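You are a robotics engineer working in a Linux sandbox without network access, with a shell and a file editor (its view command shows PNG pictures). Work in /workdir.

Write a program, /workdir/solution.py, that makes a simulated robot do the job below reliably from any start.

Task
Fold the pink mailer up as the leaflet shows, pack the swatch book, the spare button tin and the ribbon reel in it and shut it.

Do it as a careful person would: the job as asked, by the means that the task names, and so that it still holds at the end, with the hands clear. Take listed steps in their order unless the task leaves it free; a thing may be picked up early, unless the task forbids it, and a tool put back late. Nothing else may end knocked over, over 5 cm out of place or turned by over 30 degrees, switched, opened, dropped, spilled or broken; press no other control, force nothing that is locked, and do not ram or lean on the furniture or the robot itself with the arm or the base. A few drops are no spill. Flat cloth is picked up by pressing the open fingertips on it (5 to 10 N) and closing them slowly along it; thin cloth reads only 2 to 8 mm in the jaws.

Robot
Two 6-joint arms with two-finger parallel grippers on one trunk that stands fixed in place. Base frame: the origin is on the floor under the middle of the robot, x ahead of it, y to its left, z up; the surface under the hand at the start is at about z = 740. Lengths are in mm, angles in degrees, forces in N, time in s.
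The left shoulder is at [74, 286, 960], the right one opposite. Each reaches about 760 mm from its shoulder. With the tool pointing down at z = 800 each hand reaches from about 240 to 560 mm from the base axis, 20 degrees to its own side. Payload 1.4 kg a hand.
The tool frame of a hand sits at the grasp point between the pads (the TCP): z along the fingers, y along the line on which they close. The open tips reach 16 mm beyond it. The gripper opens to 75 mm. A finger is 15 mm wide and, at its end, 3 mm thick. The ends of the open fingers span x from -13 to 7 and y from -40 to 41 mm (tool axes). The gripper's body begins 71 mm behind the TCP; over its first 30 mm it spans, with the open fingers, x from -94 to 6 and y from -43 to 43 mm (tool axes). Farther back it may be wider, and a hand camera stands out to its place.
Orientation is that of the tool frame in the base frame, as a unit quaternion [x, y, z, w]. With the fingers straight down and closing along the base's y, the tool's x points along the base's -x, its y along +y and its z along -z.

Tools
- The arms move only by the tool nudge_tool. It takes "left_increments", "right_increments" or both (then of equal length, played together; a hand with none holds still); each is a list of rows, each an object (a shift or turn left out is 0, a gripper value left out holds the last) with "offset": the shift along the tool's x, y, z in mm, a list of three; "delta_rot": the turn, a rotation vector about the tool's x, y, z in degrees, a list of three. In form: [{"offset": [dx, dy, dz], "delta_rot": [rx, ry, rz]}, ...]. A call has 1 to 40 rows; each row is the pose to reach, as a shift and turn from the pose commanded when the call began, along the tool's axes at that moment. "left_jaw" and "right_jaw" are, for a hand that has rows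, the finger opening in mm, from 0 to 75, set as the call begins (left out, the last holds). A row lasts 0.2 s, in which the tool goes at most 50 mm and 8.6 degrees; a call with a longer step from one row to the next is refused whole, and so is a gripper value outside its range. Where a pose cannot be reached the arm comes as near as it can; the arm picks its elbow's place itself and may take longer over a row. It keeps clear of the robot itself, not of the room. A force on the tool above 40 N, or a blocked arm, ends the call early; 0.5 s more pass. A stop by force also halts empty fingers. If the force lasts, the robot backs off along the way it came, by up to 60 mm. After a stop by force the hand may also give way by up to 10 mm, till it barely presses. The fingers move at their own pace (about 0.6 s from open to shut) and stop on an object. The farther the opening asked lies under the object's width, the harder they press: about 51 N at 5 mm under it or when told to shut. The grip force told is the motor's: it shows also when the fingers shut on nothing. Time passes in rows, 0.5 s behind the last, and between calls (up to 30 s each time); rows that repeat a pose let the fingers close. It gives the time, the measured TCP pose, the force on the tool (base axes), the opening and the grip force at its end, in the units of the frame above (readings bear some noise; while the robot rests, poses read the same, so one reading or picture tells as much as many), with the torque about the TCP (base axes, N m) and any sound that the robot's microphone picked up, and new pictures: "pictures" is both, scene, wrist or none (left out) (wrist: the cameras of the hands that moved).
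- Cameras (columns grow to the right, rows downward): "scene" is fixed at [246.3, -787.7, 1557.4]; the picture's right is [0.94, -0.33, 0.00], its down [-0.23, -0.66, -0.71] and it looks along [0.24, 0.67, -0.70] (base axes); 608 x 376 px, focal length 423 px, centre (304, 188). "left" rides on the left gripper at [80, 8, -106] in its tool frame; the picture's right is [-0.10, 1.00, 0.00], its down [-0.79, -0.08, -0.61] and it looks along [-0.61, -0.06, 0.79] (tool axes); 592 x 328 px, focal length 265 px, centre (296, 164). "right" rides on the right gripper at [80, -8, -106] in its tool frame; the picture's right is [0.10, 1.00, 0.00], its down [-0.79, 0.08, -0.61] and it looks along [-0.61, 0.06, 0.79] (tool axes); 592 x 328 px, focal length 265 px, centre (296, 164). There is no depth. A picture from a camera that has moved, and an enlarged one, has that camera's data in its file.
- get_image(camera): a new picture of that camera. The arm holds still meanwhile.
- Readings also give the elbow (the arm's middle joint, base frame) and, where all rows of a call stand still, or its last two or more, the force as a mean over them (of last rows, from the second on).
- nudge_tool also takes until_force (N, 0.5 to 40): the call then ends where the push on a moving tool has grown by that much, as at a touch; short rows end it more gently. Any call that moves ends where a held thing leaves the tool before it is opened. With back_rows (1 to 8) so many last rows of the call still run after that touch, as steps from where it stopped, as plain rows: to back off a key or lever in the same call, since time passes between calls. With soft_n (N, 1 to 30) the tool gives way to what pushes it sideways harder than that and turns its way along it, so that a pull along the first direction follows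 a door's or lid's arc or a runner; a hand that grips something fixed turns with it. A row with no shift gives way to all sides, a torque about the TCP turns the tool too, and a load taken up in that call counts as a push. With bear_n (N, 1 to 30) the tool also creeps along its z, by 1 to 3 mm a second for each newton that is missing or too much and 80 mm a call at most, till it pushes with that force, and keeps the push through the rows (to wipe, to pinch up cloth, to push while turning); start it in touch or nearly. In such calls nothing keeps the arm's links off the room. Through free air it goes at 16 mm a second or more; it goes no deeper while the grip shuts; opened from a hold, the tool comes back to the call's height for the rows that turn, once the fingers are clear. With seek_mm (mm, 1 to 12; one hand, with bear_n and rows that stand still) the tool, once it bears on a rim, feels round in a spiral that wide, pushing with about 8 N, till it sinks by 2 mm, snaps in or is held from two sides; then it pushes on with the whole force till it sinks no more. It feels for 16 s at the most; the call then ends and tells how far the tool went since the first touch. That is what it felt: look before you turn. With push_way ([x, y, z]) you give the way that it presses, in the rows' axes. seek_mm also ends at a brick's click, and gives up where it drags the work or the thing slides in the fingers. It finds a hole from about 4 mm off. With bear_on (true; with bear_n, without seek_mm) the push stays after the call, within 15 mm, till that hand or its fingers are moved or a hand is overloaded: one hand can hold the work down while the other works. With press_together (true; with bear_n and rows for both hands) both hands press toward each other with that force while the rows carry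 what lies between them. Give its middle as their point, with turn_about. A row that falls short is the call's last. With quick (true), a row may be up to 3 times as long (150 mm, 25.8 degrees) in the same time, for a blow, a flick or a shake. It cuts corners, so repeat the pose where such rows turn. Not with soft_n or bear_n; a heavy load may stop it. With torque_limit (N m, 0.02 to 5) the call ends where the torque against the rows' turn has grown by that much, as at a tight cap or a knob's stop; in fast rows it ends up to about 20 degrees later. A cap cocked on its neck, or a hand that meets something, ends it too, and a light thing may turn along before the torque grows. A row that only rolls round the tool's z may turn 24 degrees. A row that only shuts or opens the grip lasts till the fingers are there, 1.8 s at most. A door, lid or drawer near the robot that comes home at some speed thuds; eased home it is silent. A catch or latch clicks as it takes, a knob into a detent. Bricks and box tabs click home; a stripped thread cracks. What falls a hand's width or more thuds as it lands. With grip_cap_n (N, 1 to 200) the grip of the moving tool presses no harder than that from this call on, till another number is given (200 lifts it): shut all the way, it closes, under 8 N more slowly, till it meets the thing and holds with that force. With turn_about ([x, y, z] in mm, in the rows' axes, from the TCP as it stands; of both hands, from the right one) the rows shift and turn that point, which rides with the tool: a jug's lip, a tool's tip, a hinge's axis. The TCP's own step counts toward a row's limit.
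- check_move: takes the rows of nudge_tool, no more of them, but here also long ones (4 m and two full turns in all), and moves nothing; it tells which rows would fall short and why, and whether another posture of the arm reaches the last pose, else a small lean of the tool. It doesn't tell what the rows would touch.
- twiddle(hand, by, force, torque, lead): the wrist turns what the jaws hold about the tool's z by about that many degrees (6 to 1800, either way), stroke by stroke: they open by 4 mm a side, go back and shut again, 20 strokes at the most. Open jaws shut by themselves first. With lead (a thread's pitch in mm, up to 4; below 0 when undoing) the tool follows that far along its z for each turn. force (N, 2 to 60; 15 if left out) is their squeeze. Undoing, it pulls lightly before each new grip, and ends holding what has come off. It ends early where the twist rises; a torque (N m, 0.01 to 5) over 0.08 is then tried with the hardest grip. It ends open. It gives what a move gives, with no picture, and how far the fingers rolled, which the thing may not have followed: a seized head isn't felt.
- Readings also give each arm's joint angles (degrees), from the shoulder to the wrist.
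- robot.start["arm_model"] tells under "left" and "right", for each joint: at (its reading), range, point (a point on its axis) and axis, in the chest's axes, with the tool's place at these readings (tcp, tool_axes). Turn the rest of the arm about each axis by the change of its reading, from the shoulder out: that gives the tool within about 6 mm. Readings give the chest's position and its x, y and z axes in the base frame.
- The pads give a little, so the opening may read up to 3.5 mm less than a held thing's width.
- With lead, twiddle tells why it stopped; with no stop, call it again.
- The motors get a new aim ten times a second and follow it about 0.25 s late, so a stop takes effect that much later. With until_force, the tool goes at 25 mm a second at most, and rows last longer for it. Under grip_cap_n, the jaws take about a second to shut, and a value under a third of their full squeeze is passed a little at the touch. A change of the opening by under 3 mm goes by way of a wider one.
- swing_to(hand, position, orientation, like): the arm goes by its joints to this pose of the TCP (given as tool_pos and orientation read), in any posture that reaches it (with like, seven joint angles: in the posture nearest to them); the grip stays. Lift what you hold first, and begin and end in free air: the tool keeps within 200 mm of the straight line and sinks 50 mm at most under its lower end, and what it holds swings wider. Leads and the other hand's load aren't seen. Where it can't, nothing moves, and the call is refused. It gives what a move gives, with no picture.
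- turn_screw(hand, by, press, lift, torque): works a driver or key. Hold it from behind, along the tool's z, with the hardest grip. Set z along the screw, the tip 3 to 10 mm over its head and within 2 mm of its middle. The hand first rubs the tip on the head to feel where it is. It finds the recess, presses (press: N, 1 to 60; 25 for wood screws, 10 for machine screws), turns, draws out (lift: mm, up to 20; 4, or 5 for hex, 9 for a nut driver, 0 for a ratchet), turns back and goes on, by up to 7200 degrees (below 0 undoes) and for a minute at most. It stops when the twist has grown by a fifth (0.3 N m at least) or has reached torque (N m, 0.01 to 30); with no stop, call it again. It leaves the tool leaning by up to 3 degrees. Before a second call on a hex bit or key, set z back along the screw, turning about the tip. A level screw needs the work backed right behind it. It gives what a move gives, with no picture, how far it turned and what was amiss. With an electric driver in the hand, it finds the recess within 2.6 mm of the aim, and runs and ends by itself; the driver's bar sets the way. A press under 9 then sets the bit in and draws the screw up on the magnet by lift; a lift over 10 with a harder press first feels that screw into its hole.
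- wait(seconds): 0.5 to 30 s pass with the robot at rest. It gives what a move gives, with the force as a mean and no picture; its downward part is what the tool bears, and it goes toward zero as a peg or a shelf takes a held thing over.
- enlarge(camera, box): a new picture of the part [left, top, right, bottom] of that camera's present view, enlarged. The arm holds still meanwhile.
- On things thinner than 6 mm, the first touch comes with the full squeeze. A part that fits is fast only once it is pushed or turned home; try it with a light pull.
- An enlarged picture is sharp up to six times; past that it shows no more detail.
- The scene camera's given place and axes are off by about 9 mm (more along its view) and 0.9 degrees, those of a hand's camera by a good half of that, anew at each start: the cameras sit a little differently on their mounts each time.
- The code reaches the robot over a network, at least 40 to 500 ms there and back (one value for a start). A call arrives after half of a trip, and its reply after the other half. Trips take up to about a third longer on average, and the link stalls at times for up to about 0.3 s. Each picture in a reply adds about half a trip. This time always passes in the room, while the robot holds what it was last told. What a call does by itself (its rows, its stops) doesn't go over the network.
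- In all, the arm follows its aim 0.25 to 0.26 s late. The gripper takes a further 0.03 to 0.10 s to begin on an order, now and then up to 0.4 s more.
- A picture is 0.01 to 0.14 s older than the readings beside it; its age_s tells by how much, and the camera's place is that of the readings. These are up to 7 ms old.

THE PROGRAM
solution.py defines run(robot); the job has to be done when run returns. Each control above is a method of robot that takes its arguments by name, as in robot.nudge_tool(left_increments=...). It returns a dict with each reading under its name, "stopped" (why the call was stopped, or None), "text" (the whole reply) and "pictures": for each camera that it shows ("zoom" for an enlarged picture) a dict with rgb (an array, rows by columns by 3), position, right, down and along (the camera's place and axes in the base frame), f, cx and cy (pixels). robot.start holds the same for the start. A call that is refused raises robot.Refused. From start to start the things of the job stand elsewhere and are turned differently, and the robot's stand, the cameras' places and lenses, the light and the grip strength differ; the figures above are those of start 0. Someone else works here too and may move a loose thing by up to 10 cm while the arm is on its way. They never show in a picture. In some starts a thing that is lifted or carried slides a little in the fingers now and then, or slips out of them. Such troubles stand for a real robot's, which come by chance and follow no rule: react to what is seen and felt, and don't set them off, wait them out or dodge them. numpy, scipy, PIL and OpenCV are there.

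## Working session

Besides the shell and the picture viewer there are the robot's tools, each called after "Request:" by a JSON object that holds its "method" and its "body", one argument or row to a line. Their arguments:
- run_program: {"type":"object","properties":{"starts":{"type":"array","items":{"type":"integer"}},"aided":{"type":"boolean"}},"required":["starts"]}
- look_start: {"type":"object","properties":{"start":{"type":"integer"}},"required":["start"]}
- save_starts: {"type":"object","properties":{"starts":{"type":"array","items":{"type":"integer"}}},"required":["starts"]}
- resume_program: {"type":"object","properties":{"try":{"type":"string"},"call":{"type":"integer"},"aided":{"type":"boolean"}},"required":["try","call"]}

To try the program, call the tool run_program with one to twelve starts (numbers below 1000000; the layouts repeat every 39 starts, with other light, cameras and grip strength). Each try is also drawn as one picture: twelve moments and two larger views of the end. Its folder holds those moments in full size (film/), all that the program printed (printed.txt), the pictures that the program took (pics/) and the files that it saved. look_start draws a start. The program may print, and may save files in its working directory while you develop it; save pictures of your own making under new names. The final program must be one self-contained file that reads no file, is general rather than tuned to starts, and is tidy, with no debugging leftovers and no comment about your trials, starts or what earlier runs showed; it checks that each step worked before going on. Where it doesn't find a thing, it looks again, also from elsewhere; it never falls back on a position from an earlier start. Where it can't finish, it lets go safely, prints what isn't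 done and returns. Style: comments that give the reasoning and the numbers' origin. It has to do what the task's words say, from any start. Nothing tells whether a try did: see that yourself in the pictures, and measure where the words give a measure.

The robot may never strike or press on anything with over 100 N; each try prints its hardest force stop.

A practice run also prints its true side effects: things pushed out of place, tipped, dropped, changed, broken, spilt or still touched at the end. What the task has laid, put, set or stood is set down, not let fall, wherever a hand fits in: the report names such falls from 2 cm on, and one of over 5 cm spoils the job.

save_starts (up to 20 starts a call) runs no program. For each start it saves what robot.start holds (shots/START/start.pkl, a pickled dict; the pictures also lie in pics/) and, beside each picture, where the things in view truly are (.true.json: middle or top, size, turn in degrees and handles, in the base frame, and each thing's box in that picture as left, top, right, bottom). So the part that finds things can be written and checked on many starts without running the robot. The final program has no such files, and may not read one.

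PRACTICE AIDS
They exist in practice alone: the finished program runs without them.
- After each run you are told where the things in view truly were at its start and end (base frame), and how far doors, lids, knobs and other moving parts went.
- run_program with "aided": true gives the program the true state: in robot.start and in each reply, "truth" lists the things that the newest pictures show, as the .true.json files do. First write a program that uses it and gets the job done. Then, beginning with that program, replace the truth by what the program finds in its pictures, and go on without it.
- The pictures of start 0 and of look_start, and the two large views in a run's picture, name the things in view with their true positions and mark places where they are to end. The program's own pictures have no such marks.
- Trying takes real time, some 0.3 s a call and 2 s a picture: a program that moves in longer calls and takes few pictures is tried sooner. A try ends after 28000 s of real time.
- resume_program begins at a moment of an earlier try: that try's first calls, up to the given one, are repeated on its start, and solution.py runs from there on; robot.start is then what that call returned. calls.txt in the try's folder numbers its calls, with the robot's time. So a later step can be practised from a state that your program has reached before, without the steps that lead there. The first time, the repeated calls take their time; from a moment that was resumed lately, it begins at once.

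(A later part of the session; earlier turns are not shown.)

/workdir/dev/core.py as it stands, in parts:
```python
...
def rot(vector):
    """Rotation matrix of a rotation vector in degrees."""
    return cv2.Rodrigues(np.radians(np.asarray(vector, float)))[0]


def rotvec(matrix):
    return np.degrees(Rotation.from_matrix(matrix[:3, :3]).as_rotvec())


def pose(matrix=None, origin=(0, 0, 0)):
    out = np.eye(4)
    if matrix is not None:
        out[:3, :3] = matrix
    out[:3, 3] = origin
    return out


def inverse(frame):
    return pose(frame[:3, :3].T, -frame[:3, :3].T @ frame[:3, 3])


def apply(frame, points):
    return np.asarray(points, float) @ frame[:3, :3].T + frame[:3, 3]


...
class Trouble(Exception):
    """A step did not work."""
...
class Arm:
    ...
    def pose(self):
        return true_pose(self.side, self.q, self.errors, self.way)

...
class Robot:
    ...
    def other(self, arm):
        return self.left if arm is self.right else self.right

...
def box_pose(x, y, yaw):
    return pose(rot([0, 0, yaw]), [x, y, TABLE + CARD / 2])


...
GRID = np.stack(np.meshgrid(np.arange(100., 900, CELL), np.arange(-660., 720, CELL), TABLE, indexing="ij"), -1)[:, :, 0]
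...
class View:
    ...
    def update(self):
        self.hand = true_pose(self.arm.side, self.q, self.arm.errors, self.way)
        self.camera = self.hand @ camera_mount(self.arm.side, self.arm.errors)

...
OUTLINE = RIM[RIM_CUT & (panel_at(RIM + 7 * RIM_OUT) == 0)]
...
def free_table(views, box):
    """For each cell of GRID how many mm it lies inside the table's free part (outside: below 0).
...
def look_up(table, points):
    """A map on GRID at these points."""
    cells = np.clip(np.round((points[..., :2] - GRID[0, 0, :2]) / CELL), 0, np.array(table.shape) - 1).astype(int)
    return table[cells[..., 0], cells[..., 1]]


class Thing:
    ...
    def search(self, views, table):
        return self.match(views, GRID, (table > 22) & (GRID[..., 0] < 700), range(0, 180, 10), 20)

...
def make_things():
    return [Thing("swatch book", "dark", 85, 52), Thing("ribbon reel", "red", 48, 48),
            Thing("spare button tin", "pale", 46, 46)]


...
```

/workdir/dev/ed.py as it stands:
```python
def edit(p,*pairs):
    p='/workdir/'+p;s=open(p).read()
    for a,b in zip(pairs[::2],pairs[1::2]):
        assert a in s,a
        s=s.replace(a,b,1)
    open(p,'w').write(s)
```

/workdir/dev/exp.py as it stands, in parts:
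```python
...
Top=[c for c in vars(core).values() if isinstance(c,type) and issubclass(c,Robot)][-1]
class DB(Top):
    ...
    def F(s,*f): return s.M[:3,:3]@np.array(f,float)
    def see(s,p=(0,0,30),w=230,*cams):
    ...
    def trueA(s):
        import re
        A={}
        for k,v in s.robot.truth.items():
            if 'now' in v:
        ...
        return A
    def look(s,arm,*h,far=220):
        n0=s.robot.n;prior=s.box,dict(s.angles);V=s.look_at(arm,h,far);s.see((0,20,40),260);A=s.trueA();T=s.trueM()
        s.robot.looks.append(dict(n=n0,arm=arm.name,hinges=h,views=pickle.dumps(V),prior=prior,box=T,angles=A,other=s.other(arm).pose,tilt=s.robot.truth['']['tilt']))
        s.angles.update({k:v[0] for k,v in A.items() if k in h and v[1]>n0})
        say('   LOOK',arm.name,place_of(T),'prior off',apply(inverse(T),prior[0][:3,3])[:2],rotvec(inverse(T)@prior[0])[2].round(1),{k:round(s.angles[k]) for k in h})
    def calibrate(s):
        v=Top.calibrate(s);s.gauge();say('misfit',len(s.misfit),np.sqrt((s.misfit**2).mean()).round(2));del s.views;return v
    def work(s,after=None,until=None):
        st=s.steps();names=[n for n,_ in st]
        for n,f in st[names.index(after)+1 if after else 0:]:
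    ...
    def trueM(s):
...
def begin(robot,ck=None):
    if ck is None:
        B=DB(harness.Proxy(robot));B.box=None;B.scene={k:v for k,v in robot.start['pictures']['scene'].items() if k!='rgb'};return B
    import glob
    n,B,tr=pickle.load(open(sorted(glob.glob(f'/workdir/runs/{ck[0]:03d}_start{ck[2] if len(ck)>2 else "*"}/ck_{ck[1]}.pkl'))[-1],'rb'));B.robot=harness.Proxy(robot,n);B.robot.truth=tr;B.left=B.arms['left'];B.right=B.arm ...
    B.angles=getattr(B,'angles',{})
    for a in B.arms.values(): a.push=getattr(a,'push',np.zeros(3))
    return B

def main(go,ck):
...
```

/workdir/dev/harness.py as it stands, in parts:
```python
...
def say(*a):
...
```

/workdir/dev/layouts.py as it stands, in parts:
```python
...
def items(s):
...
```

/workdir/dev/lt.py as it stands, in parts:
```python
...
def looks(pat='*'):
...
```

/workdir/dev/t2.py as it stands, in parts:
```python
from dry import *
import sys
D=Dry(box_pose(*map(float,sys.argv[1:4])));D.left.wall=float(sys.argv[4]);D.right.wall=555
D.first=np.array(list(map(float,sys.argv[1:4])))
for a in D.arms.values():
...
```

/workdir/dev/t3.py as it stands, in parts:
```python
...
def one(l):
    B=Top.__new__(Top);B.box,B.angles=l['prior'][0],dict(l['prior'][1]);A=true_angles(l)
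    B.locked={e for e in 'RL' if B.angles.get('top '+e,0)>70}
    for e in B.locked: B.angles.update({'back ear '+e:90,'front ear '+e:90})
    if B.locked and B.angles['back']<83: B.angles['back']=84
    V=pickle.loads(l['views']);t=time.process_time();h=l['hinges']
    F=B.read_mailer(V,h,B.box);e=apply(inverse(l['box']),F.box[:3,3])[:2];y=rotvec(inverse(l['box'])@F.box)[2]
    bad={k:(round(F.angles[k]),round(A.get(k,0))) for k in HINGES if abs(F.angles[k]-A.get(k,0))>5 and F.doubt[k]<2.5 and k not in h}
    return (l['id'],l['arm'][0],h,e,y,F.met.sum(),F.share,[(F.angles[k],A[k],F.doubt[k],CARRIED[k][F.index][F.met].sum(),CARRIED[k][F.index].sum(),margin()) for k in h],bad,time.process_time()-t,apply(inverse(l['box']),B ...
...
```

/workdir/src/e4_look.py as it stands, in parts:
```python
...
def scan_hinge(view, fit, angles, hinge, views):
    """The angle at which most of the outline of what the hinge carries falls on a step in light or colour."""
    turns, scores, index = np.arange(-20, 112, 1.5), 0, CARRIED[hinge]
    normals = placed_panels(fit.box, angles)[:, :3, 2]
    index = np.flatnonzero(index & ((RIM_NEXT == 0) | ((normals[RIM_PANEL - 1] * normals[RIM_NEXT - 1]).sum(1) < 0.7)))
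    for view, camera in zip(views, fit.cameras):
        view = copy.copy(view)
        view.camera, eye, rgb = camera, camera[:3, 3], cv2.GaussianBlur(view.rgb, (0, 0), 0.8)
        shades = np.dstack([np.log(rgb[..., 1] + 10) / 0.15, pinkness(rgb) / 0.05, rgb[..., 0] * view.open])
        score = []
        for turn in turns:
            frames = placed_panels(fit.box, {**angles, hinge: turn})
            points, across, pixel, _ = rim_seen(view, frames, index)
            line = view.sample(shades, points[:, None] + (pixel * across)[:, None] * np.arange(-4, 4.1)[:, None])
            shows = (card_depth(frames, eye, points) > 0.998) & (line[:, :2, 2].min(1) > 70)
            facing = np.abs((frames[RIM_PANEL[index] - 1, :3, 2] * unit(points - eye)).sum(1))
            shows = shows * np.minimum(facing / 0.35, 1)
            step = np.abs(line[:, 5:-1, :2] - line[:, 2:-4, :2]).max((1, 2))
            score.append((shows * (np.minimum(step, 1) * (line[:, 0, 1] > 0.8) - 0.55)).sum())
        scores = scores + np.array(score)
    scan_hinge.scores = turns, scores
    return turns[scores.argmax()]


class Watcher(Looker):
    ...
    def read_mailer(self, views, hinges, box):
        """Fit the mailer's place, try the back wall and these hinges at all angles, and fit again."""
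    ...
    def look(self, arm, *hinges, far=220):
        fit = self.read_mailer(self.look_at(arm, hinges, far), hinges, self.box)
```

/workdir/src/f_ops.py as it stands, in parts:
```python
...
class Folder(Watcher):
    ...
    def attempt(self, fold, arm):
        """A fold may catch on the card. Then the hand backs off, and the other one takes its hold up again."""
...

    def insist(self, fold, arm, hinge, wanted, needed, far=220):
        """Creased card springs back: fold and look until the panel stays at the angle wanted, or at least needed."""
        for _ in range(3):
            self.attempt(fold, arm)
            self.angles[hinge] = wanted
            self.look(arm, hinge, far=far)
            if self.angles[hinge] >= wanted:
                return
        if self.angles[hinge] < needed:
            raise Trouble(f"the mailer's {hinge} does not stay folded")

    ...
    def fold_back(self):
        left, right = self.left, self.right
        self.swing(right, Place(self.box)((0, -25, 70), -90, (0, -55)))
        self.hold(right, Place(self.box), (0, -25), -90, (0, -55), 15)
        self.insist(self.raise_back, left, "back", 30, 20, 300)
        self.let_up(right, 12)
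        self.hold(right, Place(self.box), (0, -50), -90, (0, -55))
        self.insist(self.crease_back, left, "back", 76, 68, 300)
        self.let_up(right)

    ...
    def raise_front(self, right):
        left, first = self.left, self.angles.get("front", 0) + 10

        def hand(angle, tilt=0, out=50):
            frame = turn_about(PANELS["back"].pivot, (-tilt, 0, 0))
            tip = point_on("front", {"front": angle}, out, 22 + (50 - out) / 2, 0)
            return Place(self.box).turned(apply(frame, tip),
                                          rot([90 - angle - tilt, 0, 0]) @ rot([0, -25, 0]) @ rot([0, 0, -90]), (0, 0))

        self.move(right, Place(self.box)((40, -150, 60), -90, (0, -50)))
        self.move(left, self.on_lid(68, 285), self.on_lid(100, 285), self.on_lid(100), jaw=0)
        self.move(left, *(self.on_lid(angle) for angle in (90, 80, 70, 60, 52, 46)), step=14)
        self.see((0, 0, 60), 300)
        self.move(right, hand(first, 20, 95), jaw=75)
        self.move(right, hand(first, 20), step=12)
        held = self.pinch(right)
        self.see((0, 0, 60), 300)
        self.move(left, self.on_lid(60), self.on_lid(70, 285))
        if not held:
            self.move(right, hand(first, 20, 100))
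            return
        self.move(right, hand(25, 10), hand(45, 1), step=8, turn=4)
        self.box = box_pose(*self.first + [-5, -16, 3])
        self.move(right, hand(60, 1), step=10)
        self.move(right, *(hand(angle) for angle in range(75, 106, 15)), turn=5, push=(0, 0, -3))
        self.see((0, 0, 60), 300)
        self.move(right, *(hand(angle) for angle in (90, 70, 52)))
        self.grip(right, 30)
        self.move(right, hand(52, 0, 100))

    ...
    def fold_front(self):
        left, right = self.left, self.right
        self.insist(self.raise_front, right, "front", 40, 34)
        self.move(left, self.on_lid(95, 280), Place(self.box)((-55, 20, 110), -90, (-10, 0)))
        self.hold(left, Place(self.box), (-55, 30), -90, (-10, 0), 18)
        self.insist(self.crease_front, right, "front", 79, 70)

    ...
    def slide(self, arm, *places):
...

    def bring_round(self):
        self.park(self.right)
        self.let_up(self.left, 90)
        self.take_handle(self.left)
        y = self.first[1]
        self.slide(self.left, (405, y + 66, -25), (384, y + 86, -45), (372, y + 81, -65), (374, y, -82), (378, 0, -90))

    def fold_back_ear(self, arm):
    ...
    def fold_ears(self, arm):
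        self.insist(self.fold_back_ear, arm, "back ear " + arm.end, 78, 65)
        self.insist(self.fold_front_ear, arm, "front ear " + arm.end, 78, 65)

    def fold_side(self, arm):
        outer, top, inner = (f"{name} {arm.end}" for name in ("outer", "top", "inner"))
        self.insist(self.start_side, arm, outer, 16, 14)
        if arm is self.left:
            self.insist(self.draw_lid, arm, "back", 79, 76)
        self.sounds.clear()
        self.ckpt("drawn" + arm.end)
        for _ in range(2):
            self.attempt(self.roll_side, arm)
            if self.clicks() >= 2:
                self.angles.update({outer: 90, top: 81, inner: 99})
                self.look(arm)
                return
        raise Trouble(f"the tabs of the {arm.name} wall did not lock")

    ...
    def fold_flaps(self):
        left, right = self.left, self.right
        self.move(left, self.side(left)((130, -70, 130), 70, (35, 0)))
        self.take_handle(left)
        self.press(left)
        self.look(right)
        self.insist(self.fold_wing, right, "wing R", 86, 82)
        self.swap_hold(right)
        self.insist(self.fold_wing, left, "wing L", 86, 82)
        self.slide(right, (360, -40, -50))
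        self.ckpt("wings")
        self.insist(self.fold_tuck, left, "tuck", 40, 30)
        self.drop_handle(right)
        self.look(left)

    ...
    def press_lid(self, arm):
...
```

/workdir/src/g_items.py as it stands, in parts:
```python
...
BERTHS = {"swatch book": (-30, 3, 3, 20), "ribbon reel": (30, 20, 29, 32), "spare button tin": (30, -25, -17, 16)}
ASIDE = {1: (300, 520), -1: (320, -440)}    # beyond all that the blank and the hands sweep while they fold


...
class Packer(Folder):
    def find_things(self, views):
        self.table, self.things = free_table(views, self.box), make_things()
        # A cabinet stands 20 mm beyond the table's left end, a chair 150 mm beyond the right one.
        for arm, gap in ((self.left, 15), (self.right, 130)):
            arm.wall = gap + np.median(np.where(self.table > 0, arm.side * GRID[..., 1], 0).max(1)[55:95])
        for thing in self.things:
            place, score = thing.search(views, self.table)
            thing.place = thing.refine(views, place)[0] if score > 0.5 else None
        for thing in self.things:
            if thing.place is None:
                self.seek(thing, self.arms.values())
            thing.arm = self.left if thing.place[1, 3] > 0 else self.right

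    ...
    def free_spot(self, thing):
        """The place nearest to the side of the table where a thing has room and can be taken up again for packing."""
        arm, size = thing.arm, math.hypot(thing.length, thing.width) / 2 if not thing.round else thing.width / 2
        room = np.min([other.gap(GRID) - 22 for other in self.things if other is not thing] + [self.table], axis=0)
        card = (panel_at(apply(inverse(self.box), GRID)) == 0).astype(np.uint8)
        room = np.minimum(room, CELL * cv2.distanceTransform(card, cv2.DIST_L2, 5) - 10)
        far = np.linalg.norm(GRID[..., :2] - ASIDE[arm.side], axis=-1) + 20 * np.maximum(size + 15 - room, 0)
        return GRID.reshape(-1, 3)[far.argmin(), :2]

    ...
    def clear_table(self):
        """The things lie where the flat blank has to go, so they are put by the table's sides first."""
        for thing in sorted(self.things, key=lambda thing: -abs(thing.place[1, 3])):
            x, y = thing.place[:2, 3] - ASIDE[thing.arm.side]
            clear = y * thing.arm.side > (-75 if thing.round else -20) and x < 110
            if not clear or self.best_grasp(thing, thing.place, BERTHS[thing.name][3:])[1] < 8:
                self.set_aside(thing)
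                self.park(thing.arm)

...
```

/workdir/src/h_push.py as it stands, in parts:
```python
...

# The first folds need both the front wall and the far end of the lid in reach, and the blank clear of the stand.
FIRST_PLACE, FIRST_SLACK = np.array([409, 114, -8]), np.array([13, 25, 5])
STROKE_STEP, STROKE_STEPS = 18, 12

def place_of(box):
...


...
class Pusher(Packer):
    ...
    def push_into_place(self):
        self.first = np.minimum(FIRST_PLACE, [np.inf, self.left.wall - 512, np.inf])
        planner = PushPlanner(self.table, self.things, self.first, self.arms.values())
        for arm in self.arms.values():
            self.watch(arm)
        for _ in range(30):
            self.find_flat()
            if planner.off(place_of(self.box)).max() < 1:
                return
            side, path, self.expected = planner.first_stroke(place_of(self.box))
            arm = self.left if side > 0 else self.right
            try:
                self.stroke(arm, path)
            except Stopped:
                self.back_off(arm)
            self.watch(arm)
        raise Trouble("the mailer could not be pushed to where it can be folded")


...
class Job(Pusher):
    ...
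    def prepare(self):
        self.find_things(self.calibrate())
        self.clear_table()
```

```bash
cd /workdir && python3 - <<'E'
import sys,re; sys.path.insert(0,'dev')
from ed import edit
edit('src/f_ops.py','''        y = self.first[1]
        self.slide(self.left, (405, y + 66, -25), (384, y + 86, -45), (372, y + 81, -65), (374, y, -82), (378, 0, -90))
''','''        self.slide(self.left, *self.detour)
''',
'''    def insist(self, fold, arm, hinge, wanted, needed, far=220):
        """Creased card springs back: fold and look until the panel stays at the angle wanted, or at least needed."""
        for _ in range(3):
            self.attempt(fold, arm)
            self.angles[hinge] = wanted
            self.look(arm, hinge, far=far)
            if self.angles[hinge] >= wanted:
                return
''','''    def insist(self, fold, arm, hinge, usual, needed, far=220):
        """Fold and look until the panel springs back no farther than is usual, or at least stays as far as needed."""
        for _ in range(3):
            self.attempt(fold, arm)
            self.angles[hinge] = usual
            self.look(arm, hinge, far=far)
            if self.angles[hinge] >= (usual + needed) / 2:
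                return
''','"back", 30, 20, 300','"back", 57, 25, 300','"back", 76, 68, 300','"back", 84, 68, 300','"front", 40, 34','"front", 50, 34','"front", 79, 70','"front", 85, 70',
'''"back ear " + arm.end, 78, 65''','''"back ear " + arm.end, 91, 68''','''"front ear " + arm.end, 78, 65''','''"front ear " + arm.end, 91, 68''',
'outer, 16, 14','outer, 20, 12','"back", 79, 76','"back", 84, 75','"wing R", 86, 82','"wing R", 93, 81','"wing L", 86, 82','"wing L", 93, 81','"tuck", 40, 30','"tuck", 48, 30',
'''                self.angles.update({outer: 90, top: 81, inner: 99})
''','''                self.locked.add(arm.end)
                self.angles.update({outer: 90, top: 81, inner: 99, "back": 84,
                                    "back ear " + arm.end: 90, "front ear " + arm.end: 90})
''')
edit('src/g_items.py','''ASIDE = {1: (300, 520), -1: (320, -440)}    # beyond all that the blank and the hands sweep while they fold
''','',"ASIDE[arm.side]","arm.aside","ASIDE[thing.arm.side]","thing.arm.aside",
'''    def find_things(self, views):
        self.table, self.things = free_table(views, self.box), make_things()
''','''    def plan_places(self, views):
        """Choose where the blank is folded first, and its way from there round to face the robot."""
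        self.table = free_table(views, self.box)
''','''        for thing in self.things:
            place, score = thing.search(views, self.table)
''','''        room = np.where(GRID[..., 0] > 300, self.table, 99)     # the blank may hang over the table's near edge

        def clearance(places, points, enough):
            return min(enough, *(look_up(room, apply(box_pose(*place), points)).min() for place in places))

        # The first folds need both the front wall and the far end of the lid in reach, and the blank clear of the
        # robot's stand. It is turned to the left where the leaflet stands in the way of its right flap.
        y = min(114, self.left.wall - 512)
        self.first = np.array(max(((409, y, -8), (409, y, -2), (409, y, 4), (409, y + 12, 8)),
                                  key=lambda place: clearance([place], OUTLINE, 40)))
        self.detour = max(([(405, y - 20, -25), (384, y, -45), (372, y - 5, -65), (374, y - 86, -82), (378, 0, -90)]
                           for y in (y + 86, y + 116, y + 146)),
                          key=lambda places: clearance(places, OUTLINE[np.abs(OUTLINE[:, 1]) < 60], 30))
        # These spots lie beyond all that the blank and the hands sweep while they fold.
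        self.left.aside, self.right.aside = (300, max(520, self.detour[1][1] + 320)), (320, -440)

    def find_things(self, views):
        self.things = make_things()
        for thing in self.things:
            place, score = thing.search(views, self.table)
''')
edit('src/h_push.py','''# The first folds need both the front wall and the far end of the lid in reach, and the blank clear of the stand.
FIRST_PLACE, FIRST_SLACK = np.array([409, 114, -8]), np.array([13, 25, 5])
''','''FIRST_SLACK = np.array([13, 25, 5])         # mm and degrees by which the blank may miss its first place
''','''        self.first = np.minimum(FIRST_PLACE, [np.inf, self.left.wall - 512, np.inf])
''','','''        self.find_things(self.calibrate())
''','''        views = self.calibrate()
        self.plan_places(views)
        self.find_things(views)
''')
edit('src/e4_look.py',"np.arange(-20, 112, 1.5)","np.arange(-15, min(angles.get(hinge, 0) + 25, 110), 1.5)",
'''        fit = self.read_mailer(self.look_at(arm, hinges, far), hinges, self.box)
''','''        """Learn anew where the mailer lies and how these hinges stand."""
        for farther in (0, -50, 50):
            views = self.look_at(arm, hinges, far + farther)
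            fit = self.read_mailer(views, hinges, self.box)
            if fit.share < 0.55:            # it may have been pushed farther than the search for its edges reaches
                fit = max((self.read_mailer(views, hinges, self.box @ pose(rot([0, 0, yaw]), (x, y, 0)))
                           for x in (0, -30, 30) for y in (0, -30, 30) for yaw in (0, -12, 12)),
                          key=lambda fit: fit.met.sum() * fit.share)
            if fit.met.sum() > 200 and fit.share > 0.45:
                self.box = fit.box
                self.angles.update({name: fit.angles[name] for name in ("back", *hinges)})
                return fit
        raise Trouble("the mailer cannot be made out in the pictures")
''')
edit('dev/exp.py','''        n0=s.robot.n;prior=s.box,dict(s.angles);V=s.look_at(arm,h,far);s.see((0,20,40),260);A=s.trueA();T=s.trueM()
        s.robot.looks.append(dict(n=n0,arm=arm.name,hinges=h,views=pickle.dumps(V),prior=prior,box=T,angles=A,other=s.other(arm).pose,tilt=s.robot.truth['']['tilt']))
        s.angles.update({k:v[0] for k,v in A.items() if k in h and v[1]>n0})
        say('   LOOK',arm.name,place_of(T),'prior off',apply(inverse(T),prior[0][:3,3])[:2],rotvec(inverse(T)@prior[0])[2].round(1),{k:round(s.angles[k]) for k in h})
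''','''        n0=s.robot.n;prior=s.box,dict(s.angles);F=None
        try: F=Top.look(s,arm,*h,far=far)
        finally:
            b=s.box;s.see((0,20,40),260);A=s.trueA();T=s.trueM();s.box=b
            s.robot.looks.append(dict(n=n0,arm=arm.name,hinges=h,views=pickle.dumps(s._V),prior=prior,box=T,angles=A,locked=set(s.locked),other=s.other(arm).pose,tilt=s.robot.truth['']['tilt']));del s._V
            say('   LOOK',arm.name,place_of(T),'prior off',apply(inverse(T),prior[0][:3,3])[:2],'err',apply(inverse(T),b[:3,3])[:2],rotvec(inverse(T)@b)[2].round(1),F and f'met {F.met.sum()} {F.share:.2f}',{k:(round(s.angles[k]),round(A[k][0]) if A[k][1]>n0 else None) for k in h})
    def look_at(s,*a):
        s._V=Top.look_at(s,*a);return s._V
''',"B.angles=getattr(B,'angles',{})","B.angles=getattr(B,'angles',{});B.locked=getattr(B,'locked',{e for e in 'RL' if B.angles.get('top '+e,0)>70})")
edit('dev/t2.py',"D.first=np.array(list(map(float,sys.argv[1:4])))","D.first=np.array(eval(os.environ['F']));y=D.first[1]+float(os.environ.get('D',86));D.detour=[(405, y - 20, -25), (384, y, -45), (372, y - 5, -65), (374, y - 86, -82), (378, 0, -90)];D.locked=set()","import sys","import sys,os")
edit('dev/t3.py',"    B.locked={e for e","    for k in l['hinges']: B.angles[k]={'back':57 if B.angles[k]<60 else 84,'front':50 if B.angles[k]<60 else 85,'tuck':48,'lid':80}.get(k,20 if k[:3]=='out' else 92)\n    B.locked={e for e")
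E
cd dev; python3 build.py; for p in "409 126 8" "422 151 13" "396 151 3" "422 101 3"; do echo == $p; F=409,126,8 D=134 python3 t2.py $p 731 | cut -c1-200; done;  for p in "422 139 -3" "396 139 -13" ; do echo == $p; F=409,114,-8 D=116 python3 t2.py $p 691 | cut -c1-200; done; timeout 400 python3 t3.py '07*' '068*' | grep -v "^068.*back\|ear R e" | cut -c1-200
```

```text
== 409 126 8
raise_back:1191 l other 19@[ -24. -119.  193.]
insist:1150 l room 8@[-46. 309. 229.] q[-49.   9. 102.  80.  39. -87.]
fold_back:1223 r leaflet 10@[  0. -50.  10.]
press:1123 r leaflet 6@[  0. -50.   1.]
insist:1150 l room 8@[-46. 309. 229.] q[-49.   9. 102.  80.  39. -87.]
let_up:1128 r leaflet 9@[ -0. -50.   9.]
let_up:1129 r leaflet 14@[  0. -50.  21.]
raise_front:1239 r leaflet -9@[  40. -150.   60.]
raise_front:1243 r leaflet 13@[  30. -145.   66.]
== 422 151 13
raise_back:1191 l other 16@[ -24. -119.  193.]
insist:1150 l room 4@[-32. 315. 229.] q[-53.  14.  97.  84.  38. -92.]
fold_back:1223 r leaflet 4@[  0. -50.  10.]
press:1123 r leaflet 0@[ -0. -50.   1.]
insist:1150 l room 4@[-32. 315. 229.] q[-53.  14.  97.  84.  38. -92.]
let_up:1128 r leaflet 4@[ -0. -50.   9.]
let_up:1129 r leaflet 6@[ -0. -50.  21.]
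raise_front:1239 r leaflet -42@[  40. -150.   60.] room 6@[  40. -150.   60.] q[20. 80. 28. 64. 41. 11.]
raise_front:1243 r leaflet -15@[  30. -145.   66.]
== 396 151 3
insist:1150 l room 2@[-60. 304. 229.] q[-52.  15.  95.  86.  40. -91.]
insist:1150 l room 2@[-60. 304. 229.] q[-52.  15.  95.  86.  40. -91.]
== 422 101 3
fold_back:1220 r leaflet 9@[ -0. -25.  10.]
press:1123 r leaflet 4@[  0. -25.   1.]
let_up:1128 r leaflet 8@[ -0. -25.   9.]
let_up:1129 r leaflet 10@[ -0. -25.  14.]
fold_back:1223 r leaflet 7@[ -0. -50.  10.]
press:1123 r leaflet 3@[ -0. -50.   2.]
let_up:1128 r leaflet 7@[  0. -50.   9.]
let_up:1129 r leaflet 14@[  0. -50.  22.]
raise_front:1239 r leaflet 0@[  40. -150.   60.]
== 422 139 -3
insist:1150 l room 7@[-118.  294.  229.] q[-52.  10. 102.  81.  37. -90.]
insist:1150 l room 7@[-118.  294.  229.] q[-52.  10. 102.  81.  37. -90.]
== 396 139 -13
insist:1150 l room 5@[-142.  275.  229.] q[-51.  12.  99.  83.  39. -90.]
insist:1150 l room 5@[-142.  275.  229.] q[-51.  12.  99.  83.  39. -90.]
071/16:2 l e [-2.1 -1.6] -0.0 met 548 0.71 {'front ear L': (-5, -11)} b-0 pr [-0.3 -0.1]
071/16:9 r outer R e [ 1.  -1.1] 0.2 met 532 0.77 21/47 ±0.6 131/141 [66 vs -3@8]  b-1 pr [1.5 2.9]
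071/16:10 r e [ 3.  -1.8] 0.3 met 580 0.60  b0 pr [-0.5 -0.5]
071/16:12 r e [ 2.7 -3.1] 0.5 met 590 0.61  b1 pr [-1.5 -0.1]
068/16:4 r e [ 3. -2.] 0.4 met 541 0.69 {'front ear R': (-1, -11)} b0 pr [ 1.6 -1.4]
068/18:4 r e [ 2.6 -0.8] 0.4 met 550 0.72 {'front ear R': (-2, -17)} b0 pr [ 4.2 -1.8]
126 rms [1.3 1.3 0.3] mean [ 0.4 -0.5  0.1] t 0.6055584358095237
('l', '') 7 mean [-1.2 -0.3  0.1  0.7  0.   0.   0. ] sd [0.7 0.8 0.1 0.  0. ] minscore 0.0 minmargin 0.0
('r', '') 3 mean [ 2.4 -2.2  0.5  0.6  0.   0.   0. ] sd [0.6 0.7 0.1 0.  0. ] minscore 0.0 minmargin 0.0
('l', 'back', '0') 11 mean [  1.6   0.2   0.1   0.7   0.5 148.7   1.7] sd [0.7 1.5 0.2 0.1 0.2] minscore 101.0 minmargin 103.0
('l', 'back', '1') 11 mean [  1.8  -0.2  -0.1   0.9   1.8 170.6   4.4] sd [0.8 0.9 0.2 0.  0.2] minscore 147.0 minmargin 148.0
('r', 'front', '2') 11 mean [-0.9 -1.8 -0.   0.7  1.  17.2 -9.6] sd [0.9 1.  0.3 0.1 0.5] minscore 3.0 minmargin 14.0
('r', 'front', '3') 11 mean [ 0.1 -0.5  0.1  0.8  0.7 85.3 51.3] sd [1.  0.9 0.2 0.1 0.3] minscore 51.0 minmargin 17.0
('r', '4') 11 mean [ 0.8 -0.2  0.2  0.7  0.   0.   0. ] sd [1.4 0.8 0.1 0.  0. ] minscore 0.0 minmargin 0.0
('r', 'back ear R', '5') 11 mean [ 0.3 -0.3  0.3  0.8  2.1 47.3 21.7] sd [0.8 1.1 0.3 0.  0.4] minscore 46.0 minmargin 21.0
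('r', 'front ear R', '6') 11 mean [ 0.4 -0.5  0.1  0.8  2.8 10.8  0. ] sd [0.9 0.9 0.2 0.  2.2] minscore 6.0 minmargin 6.0
('r', 'front ear R', '7') 11 mean [ 0.3 -0.4  0.1  0.8  1.3 11.5 -0.3] sd [0.7 1.  0.2 0.  1.6] minscore 7.0 minmargin 7.0
('r', 'front ear R', '8') 11 mean [ 0.3 -0.3  0.2  0.8  1.  12.2 -0.1] sd [0.9 0.9 0.2 0.  0.9] minscore 8.0 minmargin 8.0
```

```bash
cd /workdir && python3 - <<'E'
import sys,re; sys.path.insert(0,'dev')
from ed import edit
edit('src/f_ops.py','((40, -150, 60), -90, (0, -50))','((15, -150, 60), -90, (0, -50))')
edit('src/g_items.py','OUTLINE, 40)','OUTLINE, 35)')
edit('src/e4_look.py','    scan_hinge.scores = turns, scores\n','')
E
python3 dev/build.py; cd dev; F=409,114,-8 python3 t2.py 409 114 -8 700 1 2>&1 | tail -8 | cut -c1-200; cd ..; cat > solution.py <<'E'
import sys,time
sys.path.insert(0,'/workdir/dev')
from exp import *
def go(B):
    B.work()
run=main(go,None)
E
```

```text
pack:1780 l wristlink/tuck 10@[-30.   3.  24.]
ribbon reel 19.700000000000003
pack:1774 r rail/lid 11@[30. 29.  8.]
spare button tin 22.900000000000002
slide:1299 r room 8@[ 48. -56.  51.] q[  23.   32.  106.   53.   59. -110.]
press:1122 r room 8@[ 48. -56.  50.] q[  23.   32.  106.   53.   59. -110.]
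drop_handle:1422 r room 8@[ 48. -56.  50.] q[  23.   32.  106.   53.   59. -110.]
drop_handle:1425 r room 7@[130. -70. 130.] q[  10.   35.   82.   81.   60. -105.]
```

Request:
{"method": "run_program", "body": {
  "starts": [32,8,19,5,1,12,14,17,21,28,35,38],
  "aided": true
}}

```text
start 32: the program ran to its end; ended at 1216 s after 589 calls; force stops 0; side effects: none; picture: runs/072_start32/film.png
truly, at the start (base frame, mm): pink mailer middle [468.0, 211.0, 741.0], turned -12.0 degrees; swatch book middle [341.0, 574.0, 748.0], turned 33.0 degrees; pink mailer inside top [469.0, 215.0, 743.0], turned -12.0 degrees; spare button tin middle [546.0, -160.0, 748.0], turned 21.0 degrees; ribbon reel middle [323.0, -21.0, 748.0], turned 93.0 degrees; pink mailer left wall top middle [302.0, 247.0, 741.0], turned to 0.0 degrees (shut 90.0, open 0.0); pink mailer left inner wall middle [264.0, 255.0, 741.0], turned to 0.0 degrees (shut 90.0, open 0.0); pink mailer left outer wall middle [341.0, 238.0, 741.0], turned to -0.0 degrees (shut 90.0, open 0.0); pink mailer left front ear middle [337.0, 146.0, 741.0], turned to -0.0 degrees (shut 90.0, open 0.0); pink mailer left back ear middle [375.0, 325.0, 741.0], turned to 0.0 degrees (shut 90.0, open 0.0); pink mailer front wall middle [449.0, 120.0, 741.0], turned to 0.0 degrees (shut 90.0, open 0.0); pink mailer left lid wing middle [400.0, 414.0, 741.0], turned to 0.0 degrees (shut 90.0, open 0.0); pink mailer back wall middle [488.0, 302.0, 741.0], turned to -0.0 degrees (shut 90.0, open 0.0); pink mailer lid middle [507.0, 391.0, 741.0], turned to -0.0 degrees (shut 90.0, open 0.0); pink mailer right front ear middle [562.0, 97.0, 741.0], turned to -0.0 degrees (shut 90.0, open 0.0); pink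 mailer right back ear middle [600.0, 276.0, 741.0], turned to 0.0 degrees (shut 90.0, open 0.0)
truly, at the end (base frame, mm): pink mailer middle [362.0, -41.0, 741.0], turned -50.0 degrees; pink mailer left wall top middle [304.0, 29.0, 815.0], turned to 79.5 degrees (shut 90.0, open 0.0); pink mailer left outer wall middle [302.0, 31.0, 778.0], turned to 89.7 degrees (shut 90.0, open 0.0); pink mailer left inner wall middle [307.0, 26.0, 780.0], turned to 99.9 degrees (shut 90.0, open 0.0); pink mailer left front ear middle [277.0, 6.0, 779.0], turned to 89.5 degrees (shut 90.0, open 0.0); pink mailer lid middle [362.0, -41.0, 812.0], turned to 91.4 degrees (shut 90.0, open 0.0); pink mailer back wall middle [405.0, -5.0, 778.0], turned to 91.0 degrees (shut 90.0, open 0.0); pink mailer right front ear middle [392.0, -133.0, 779.0], turned to 89.5 degrees (shut 90.0, open 0.0); pink mailer right wall top middle [419.0, -110.0, 815.0], turned to 80.7 degrees (shut 90.0, open 0.0); pink mailer tuck flap middle [320.0, -75.0, 777.0], turned to 88.1 degrees (shut 90.0, open 0.0); pink mailer front wall middle [315.0, -79.0, 777.0], turned to 83.3 degrees (shut 90.0, open 0.0); pink mailer right outer wall middle [421.0, -113.0, 778.0], turned to 89.7 degrees (shut 90.0, open 0.0); pink mailer right inner wall middle [417.0, -107.0, 780.0], turned to 98.7 degrees (shut 90.0, open 0.0)
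truly, parts that move: pink mailer left wall top turns from 90 (shut) to 0 (open) degrees: 0 at the start, -0.1 to 89.6 on the way, 79.5 at the end; pink mailer left inner wall turns from 90 (shut) to 0 (open) degrees: 0 at the start, -0.1 to 110.7 on the way, 99.9 at the end; pink mailer left outer wall turns from 90 (shut) to 0 (open) degrees: -0 at the start, -0 to 90.3 on the way, 89.7 at the end; pink mailer left front ear turns from 90 (shut) to 0 (open) degrees: -0 at the start, -23.9 to 169.8 on the way, 89.5 at the end; pink mailer left back ear turns from 90 (shut) to 0 (open) degrees: 0 at the start, -27.9 to 172 on the way, 89.5 at the end; pink mailer front wall turns from 90 (shut) to 0 (open) degrees: 0 at the start, 0 to 145.6 on the way, 83.3 at the end; pink mailer left lid wing turns from 90 (shut) to 0 (open) degrees: 0 at the start, 0 to 172 on the way, 93.9 at the end; pink mailer back wall turns from 90 (shut) to 0 (open) degrees: -0 at the start, -0 to 147.1 on the way, 91 at the end
TROUBLE the lid does not stay shut
reached flaps

start 8: the program ran to its end; ended at 1119 s after 613 calls; force stops 0; side effects: none; picture: runs/072_start8/film.png
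truly, at the start (base frame, mm): pink mailer middle [455.0, 207.0, 741.0], turned -9.0 degrees; swatch book middle [315.0, 510.0, 748.0], turned 5.0 degrees; pink mailer inside top [455.0, 211.0, 743.0], turned -9.0 degrees; spare button tin middle [479.0, -171.0, 748.0], turned 6.0 degrees; ribbon reel middle [503.0, -343.0, 748.0], turned -170.0 degrees; pink mailer left back ear middle [356.0, 316.0, 741.0], turned to 0.0 degrees (shut 90.0, open 0.0); pink mailer left outer wall middle [326.0, 228.0, 741.0], turned to -0.0 degrees (shut 90.0, open 0.0); pink mailer back wall middle [470.0, 299.0, 741.0], turned to -0.0 degrees (shut 90.0, open 0.0); pink mailer left wall top middle [287.0, 234.0, 741.0], turned to 0.0 degrees (shut 90.0, open 0.0); pink mailer left inner wall middle [248.0, 241.0, 741.0], turned to 0.0 degrees (shut 90.0, open 0.0); pink mailer left front ear middle [326.0, 135.0, 741.0], turned to -0.0 degrees (shut 90.0, open 0.0); pink mailer left lid wing middle [377.0, 406.0, 741.0], turned to 0.0 degrees (shut 90.0, open 0.0); pink mailer front wall middle [439.0, 115.0, 741.0], turned to 0.0 degrees (shut 90.0, open 0.0); pink mailer lid middle [485.0, 389.0, 741.0], turned to -0.0 degrees (shut 90.0, open 0.0); pink mailer right back ear middle [583.0, 278.0, 741.0], turned to 0.0 degrees (shut 90.0, open 0.0); pink mailer right outer wall middle [583.0, 186.0, 741.0], turned to -0.0 degrees (shut 90.0, open 0.0)
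truly, at the end (base frame, mm): pink mailer left wall top middle [303.0, 29.0, 815.0], turned to 79.5 degrees (shut 90.0, open 0.0); pink mailer left lid wing middle [310.0, 23.0, 785.0], turned to 92.6 degrees (shut 90.0, open 0.0); pink mailer left outer wall middle [301.0, 31.0, 778.0], turned to 89.7 degrees (shut 90.0, open 0.0); pink mailer left inner wall middle [305.0, 26.0, 780.0], turned to 99.8 degrees (shut 90.0, open 0.0); pink mailer left front ear middle [275.0, 6.0, 779.0], turned to 89.5 degrees (shut 90.0, open 0.0); pink mailer lid middle [361.0, -40.0, 812.0], turned to 91.4 degrees (shut 90.0, open 0.0); pink mailer back wall middle [403.0, -5.0, 778.0], turned to 91.0 degrees (shut 90.0, open 0.0); pink mailer right front ear middle [391.0, -132.0, 779.0], turned to 89.5 degrees (shut 90.0, open 0.0); pink mailer right wall top middle [419.0, -110.0, 815.0], turned to 80.2 degrees (shut 90.0, open 0.0); pink mailer tuck flap middle [319.0, -75.0, 777.0], turned to 88.1 degrees (shut 90.0, open 0.0); pink mailer front wall middle [314.0, -79.0, 777.0], turned to 83.2 degrees (shut 90.0, open 0.0); pink mailer right outer wall middle [421.0, -112.0, 778.0], turned to 89.7 degrees (shut 90.0, open 0.0); pink mailer right inner wall middle [416.0, -107.0, 780.0], turned to 99.2 degrees (shut 90.0, open 0.0); pink mailer right lid wing middle [414.0, -101.0, 785.0], turned to 92.7 degrees (shut 90.0, open 0.0); leaflet middle [717.0, -207.0, 873.0], turned -78.0 degrees
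truly, parts that move: pink mailer left back ear turns from 90 (shut) to 0 (open) degrees: 0 at the start, -31.4 to 172 on the way, 89.5 at the end; pink mailer left outer wall turns from 90 (shut) to 0 (open) degrees: -0 at the start, -0.3 to 90.3 on the way, 89.7 at the end; pink mailer back wall turns from 90 (shut) to 0 (open) degrees: -0 at the start, -0 to 148.2 on the way, 91 at the end; pink mailer left wall top turns from 90 (shut) to 0 (open) degrees: 0 at the start, -0.1 to 91.8 on the way, 79.5 at the end; pink mailer left inner wall turns from 90 (shut) to 0 (open) degrees: 0 at the start, 0 to 111.4 on the way, 99.8 at the end; pink mailer left front ear turns from 90 (shut) to 0 (open) degrees: -0 at the start, -27.9 to 170.4 on the way, 89.5 at the end; pink mailer left lid wing turns from 90 (shut) to 0 (open) degrees: 0 at the start, 0 to 172 on the way, 92.6 at the end; pink mailer front wall turns from 90 (shut) to 0 (open) degrees: 0 at the start, 0 to 147.5 on the way, 83.2 at the end
TROUBLE the lid does not stay shut
reached flaps

start 19: the program ran to its end; ended at 602 s after 277 calls; force stops 0; side effects: mailer front is still touched; picture: runs/072_start19/film.png
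truly, at the start (base frame, mm): pink mailer middle [451.0, 152.0, 741.0], turned -51.0 degrees; swatch book middle [427.0, 470.0, 748.0], turned 175.0 degrees; pink mailer inside top [454.0, 154.0, 743.0], turned -51.0 degrees; spare button tin middle [423.0, -271.0, 748.0], turned 20.0 degrees; ribbon reel middle [437.0, -350.0, 748.0], turned -91.0 degrees; pink mailer left front ear middle [307.0, 183.0, 741.0], turned to -0.0 degrees (shut 90.0, open 0.0); pink mailer left outer wall middle [369.0, 253.0, 741.0], turned to -0.0 degrees (shut 90.0, open 0.0); pink mailer left wall top middle [344.0, 284.0, 741.0], turned to 0.0 degrees (shut 90.0, open 0.0); pink mailer front wall middle [379.0, 93.0, 741.0], turned to 0.0 degrees (shut 90.0, open 0.0); pink mailer left inner wall middle [320.0, 314.0, 741.0], turned to 0.0 degrees (shut 90.0, open 0.0); pink mailer left back ear middle [450.0, 299.0, 741.0], turned to 0.0 degrees (shut 90.0, open 0.0); pink mailer right front ear middle [452.0, 4.0, 741.0], turned to -0.0 degrees (shut 90.0, open 0.0); pink mailer back wall middle [523.0, 210.0, 741.0], turned to -0.0 degrees (shut 90.0, open 0.0); pink mailer right outer wall middle [533.0, 50.0, 741.0], turned to -0.0 degrees (shut 90.0, open 0.0); pink mailer left lid wing middle [525.0, 352.0, 741.0], turned to 0.0 degrees (shut 90.0, open 0.0); pink mailer right back ear middle [595.0, 120.0, 741.0], turned to 0.0 degrees (shut 90.0, open 0.0)
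truly, at the end (base frame, mm): pink mailer middle [389.0, -4.0, 742.0], turned -90.0 degrees; swatch book middle [309.0, 517.0, 748.0], turned 135.0 degrees; pink mailer inside top [393.0, -4.0, 743.0], turned -90.0 degrees; spare button tin middle [324.0, -359.0, 748.0], turned 20.0 degrees; ribbon reel middle [317.0, -444.0, 748.0], turned -91.0 degrees; pink mailer front wall middle [332.0, -4.0, 778.0], turned to 89.4 degrees (shut 90.0, open 0.0); pink mailer left front ear middle [316.0, 106.0, 776.0], turned to -35.7 degrees (shut 90.0, open 0.0); pink mailer left outer wall middle [388.0, 126.0, 742.0], turned to 0.2 degrees (shut 90.0, open 0.0); pink mailer left wall top middle [388.0, 166.0, 742.0], turned to -0.1 degrees (shut 90.0, open 0.0); pink mailer back wall middle [462.0, -4.0, 774.0], turned to 63.2 degrees (shut 90.0, open 0.0); pink mailer left back ear middle [464.0, 111.0, 771.0], turned to -8.7 degrees (shut 90.0, open 0.0); pink mailer right front ear middle [317.0, -114.0, 776.0], turned to -36.2 degrees (shut 90.0, open 0.0); pink mailer left inner wall middle [388.0, 205.0, 742.0], turned to -0.1 degrees (shut 90.0, open 0.0); pink mailer right back ear middle [439.0, -93.0, 784.0], turned to 90.6 degrees (shut 90.0, open 0.0); pink mailer left lid wing middle [503.0, 106.0, 855.0], turned to 0.0 degrees (shut 90.0, open 0.0); pink mailer lid middle [503.0, -3.0, 856.0], turned to -0.6 degrees (shut 90.0, open 0.0)
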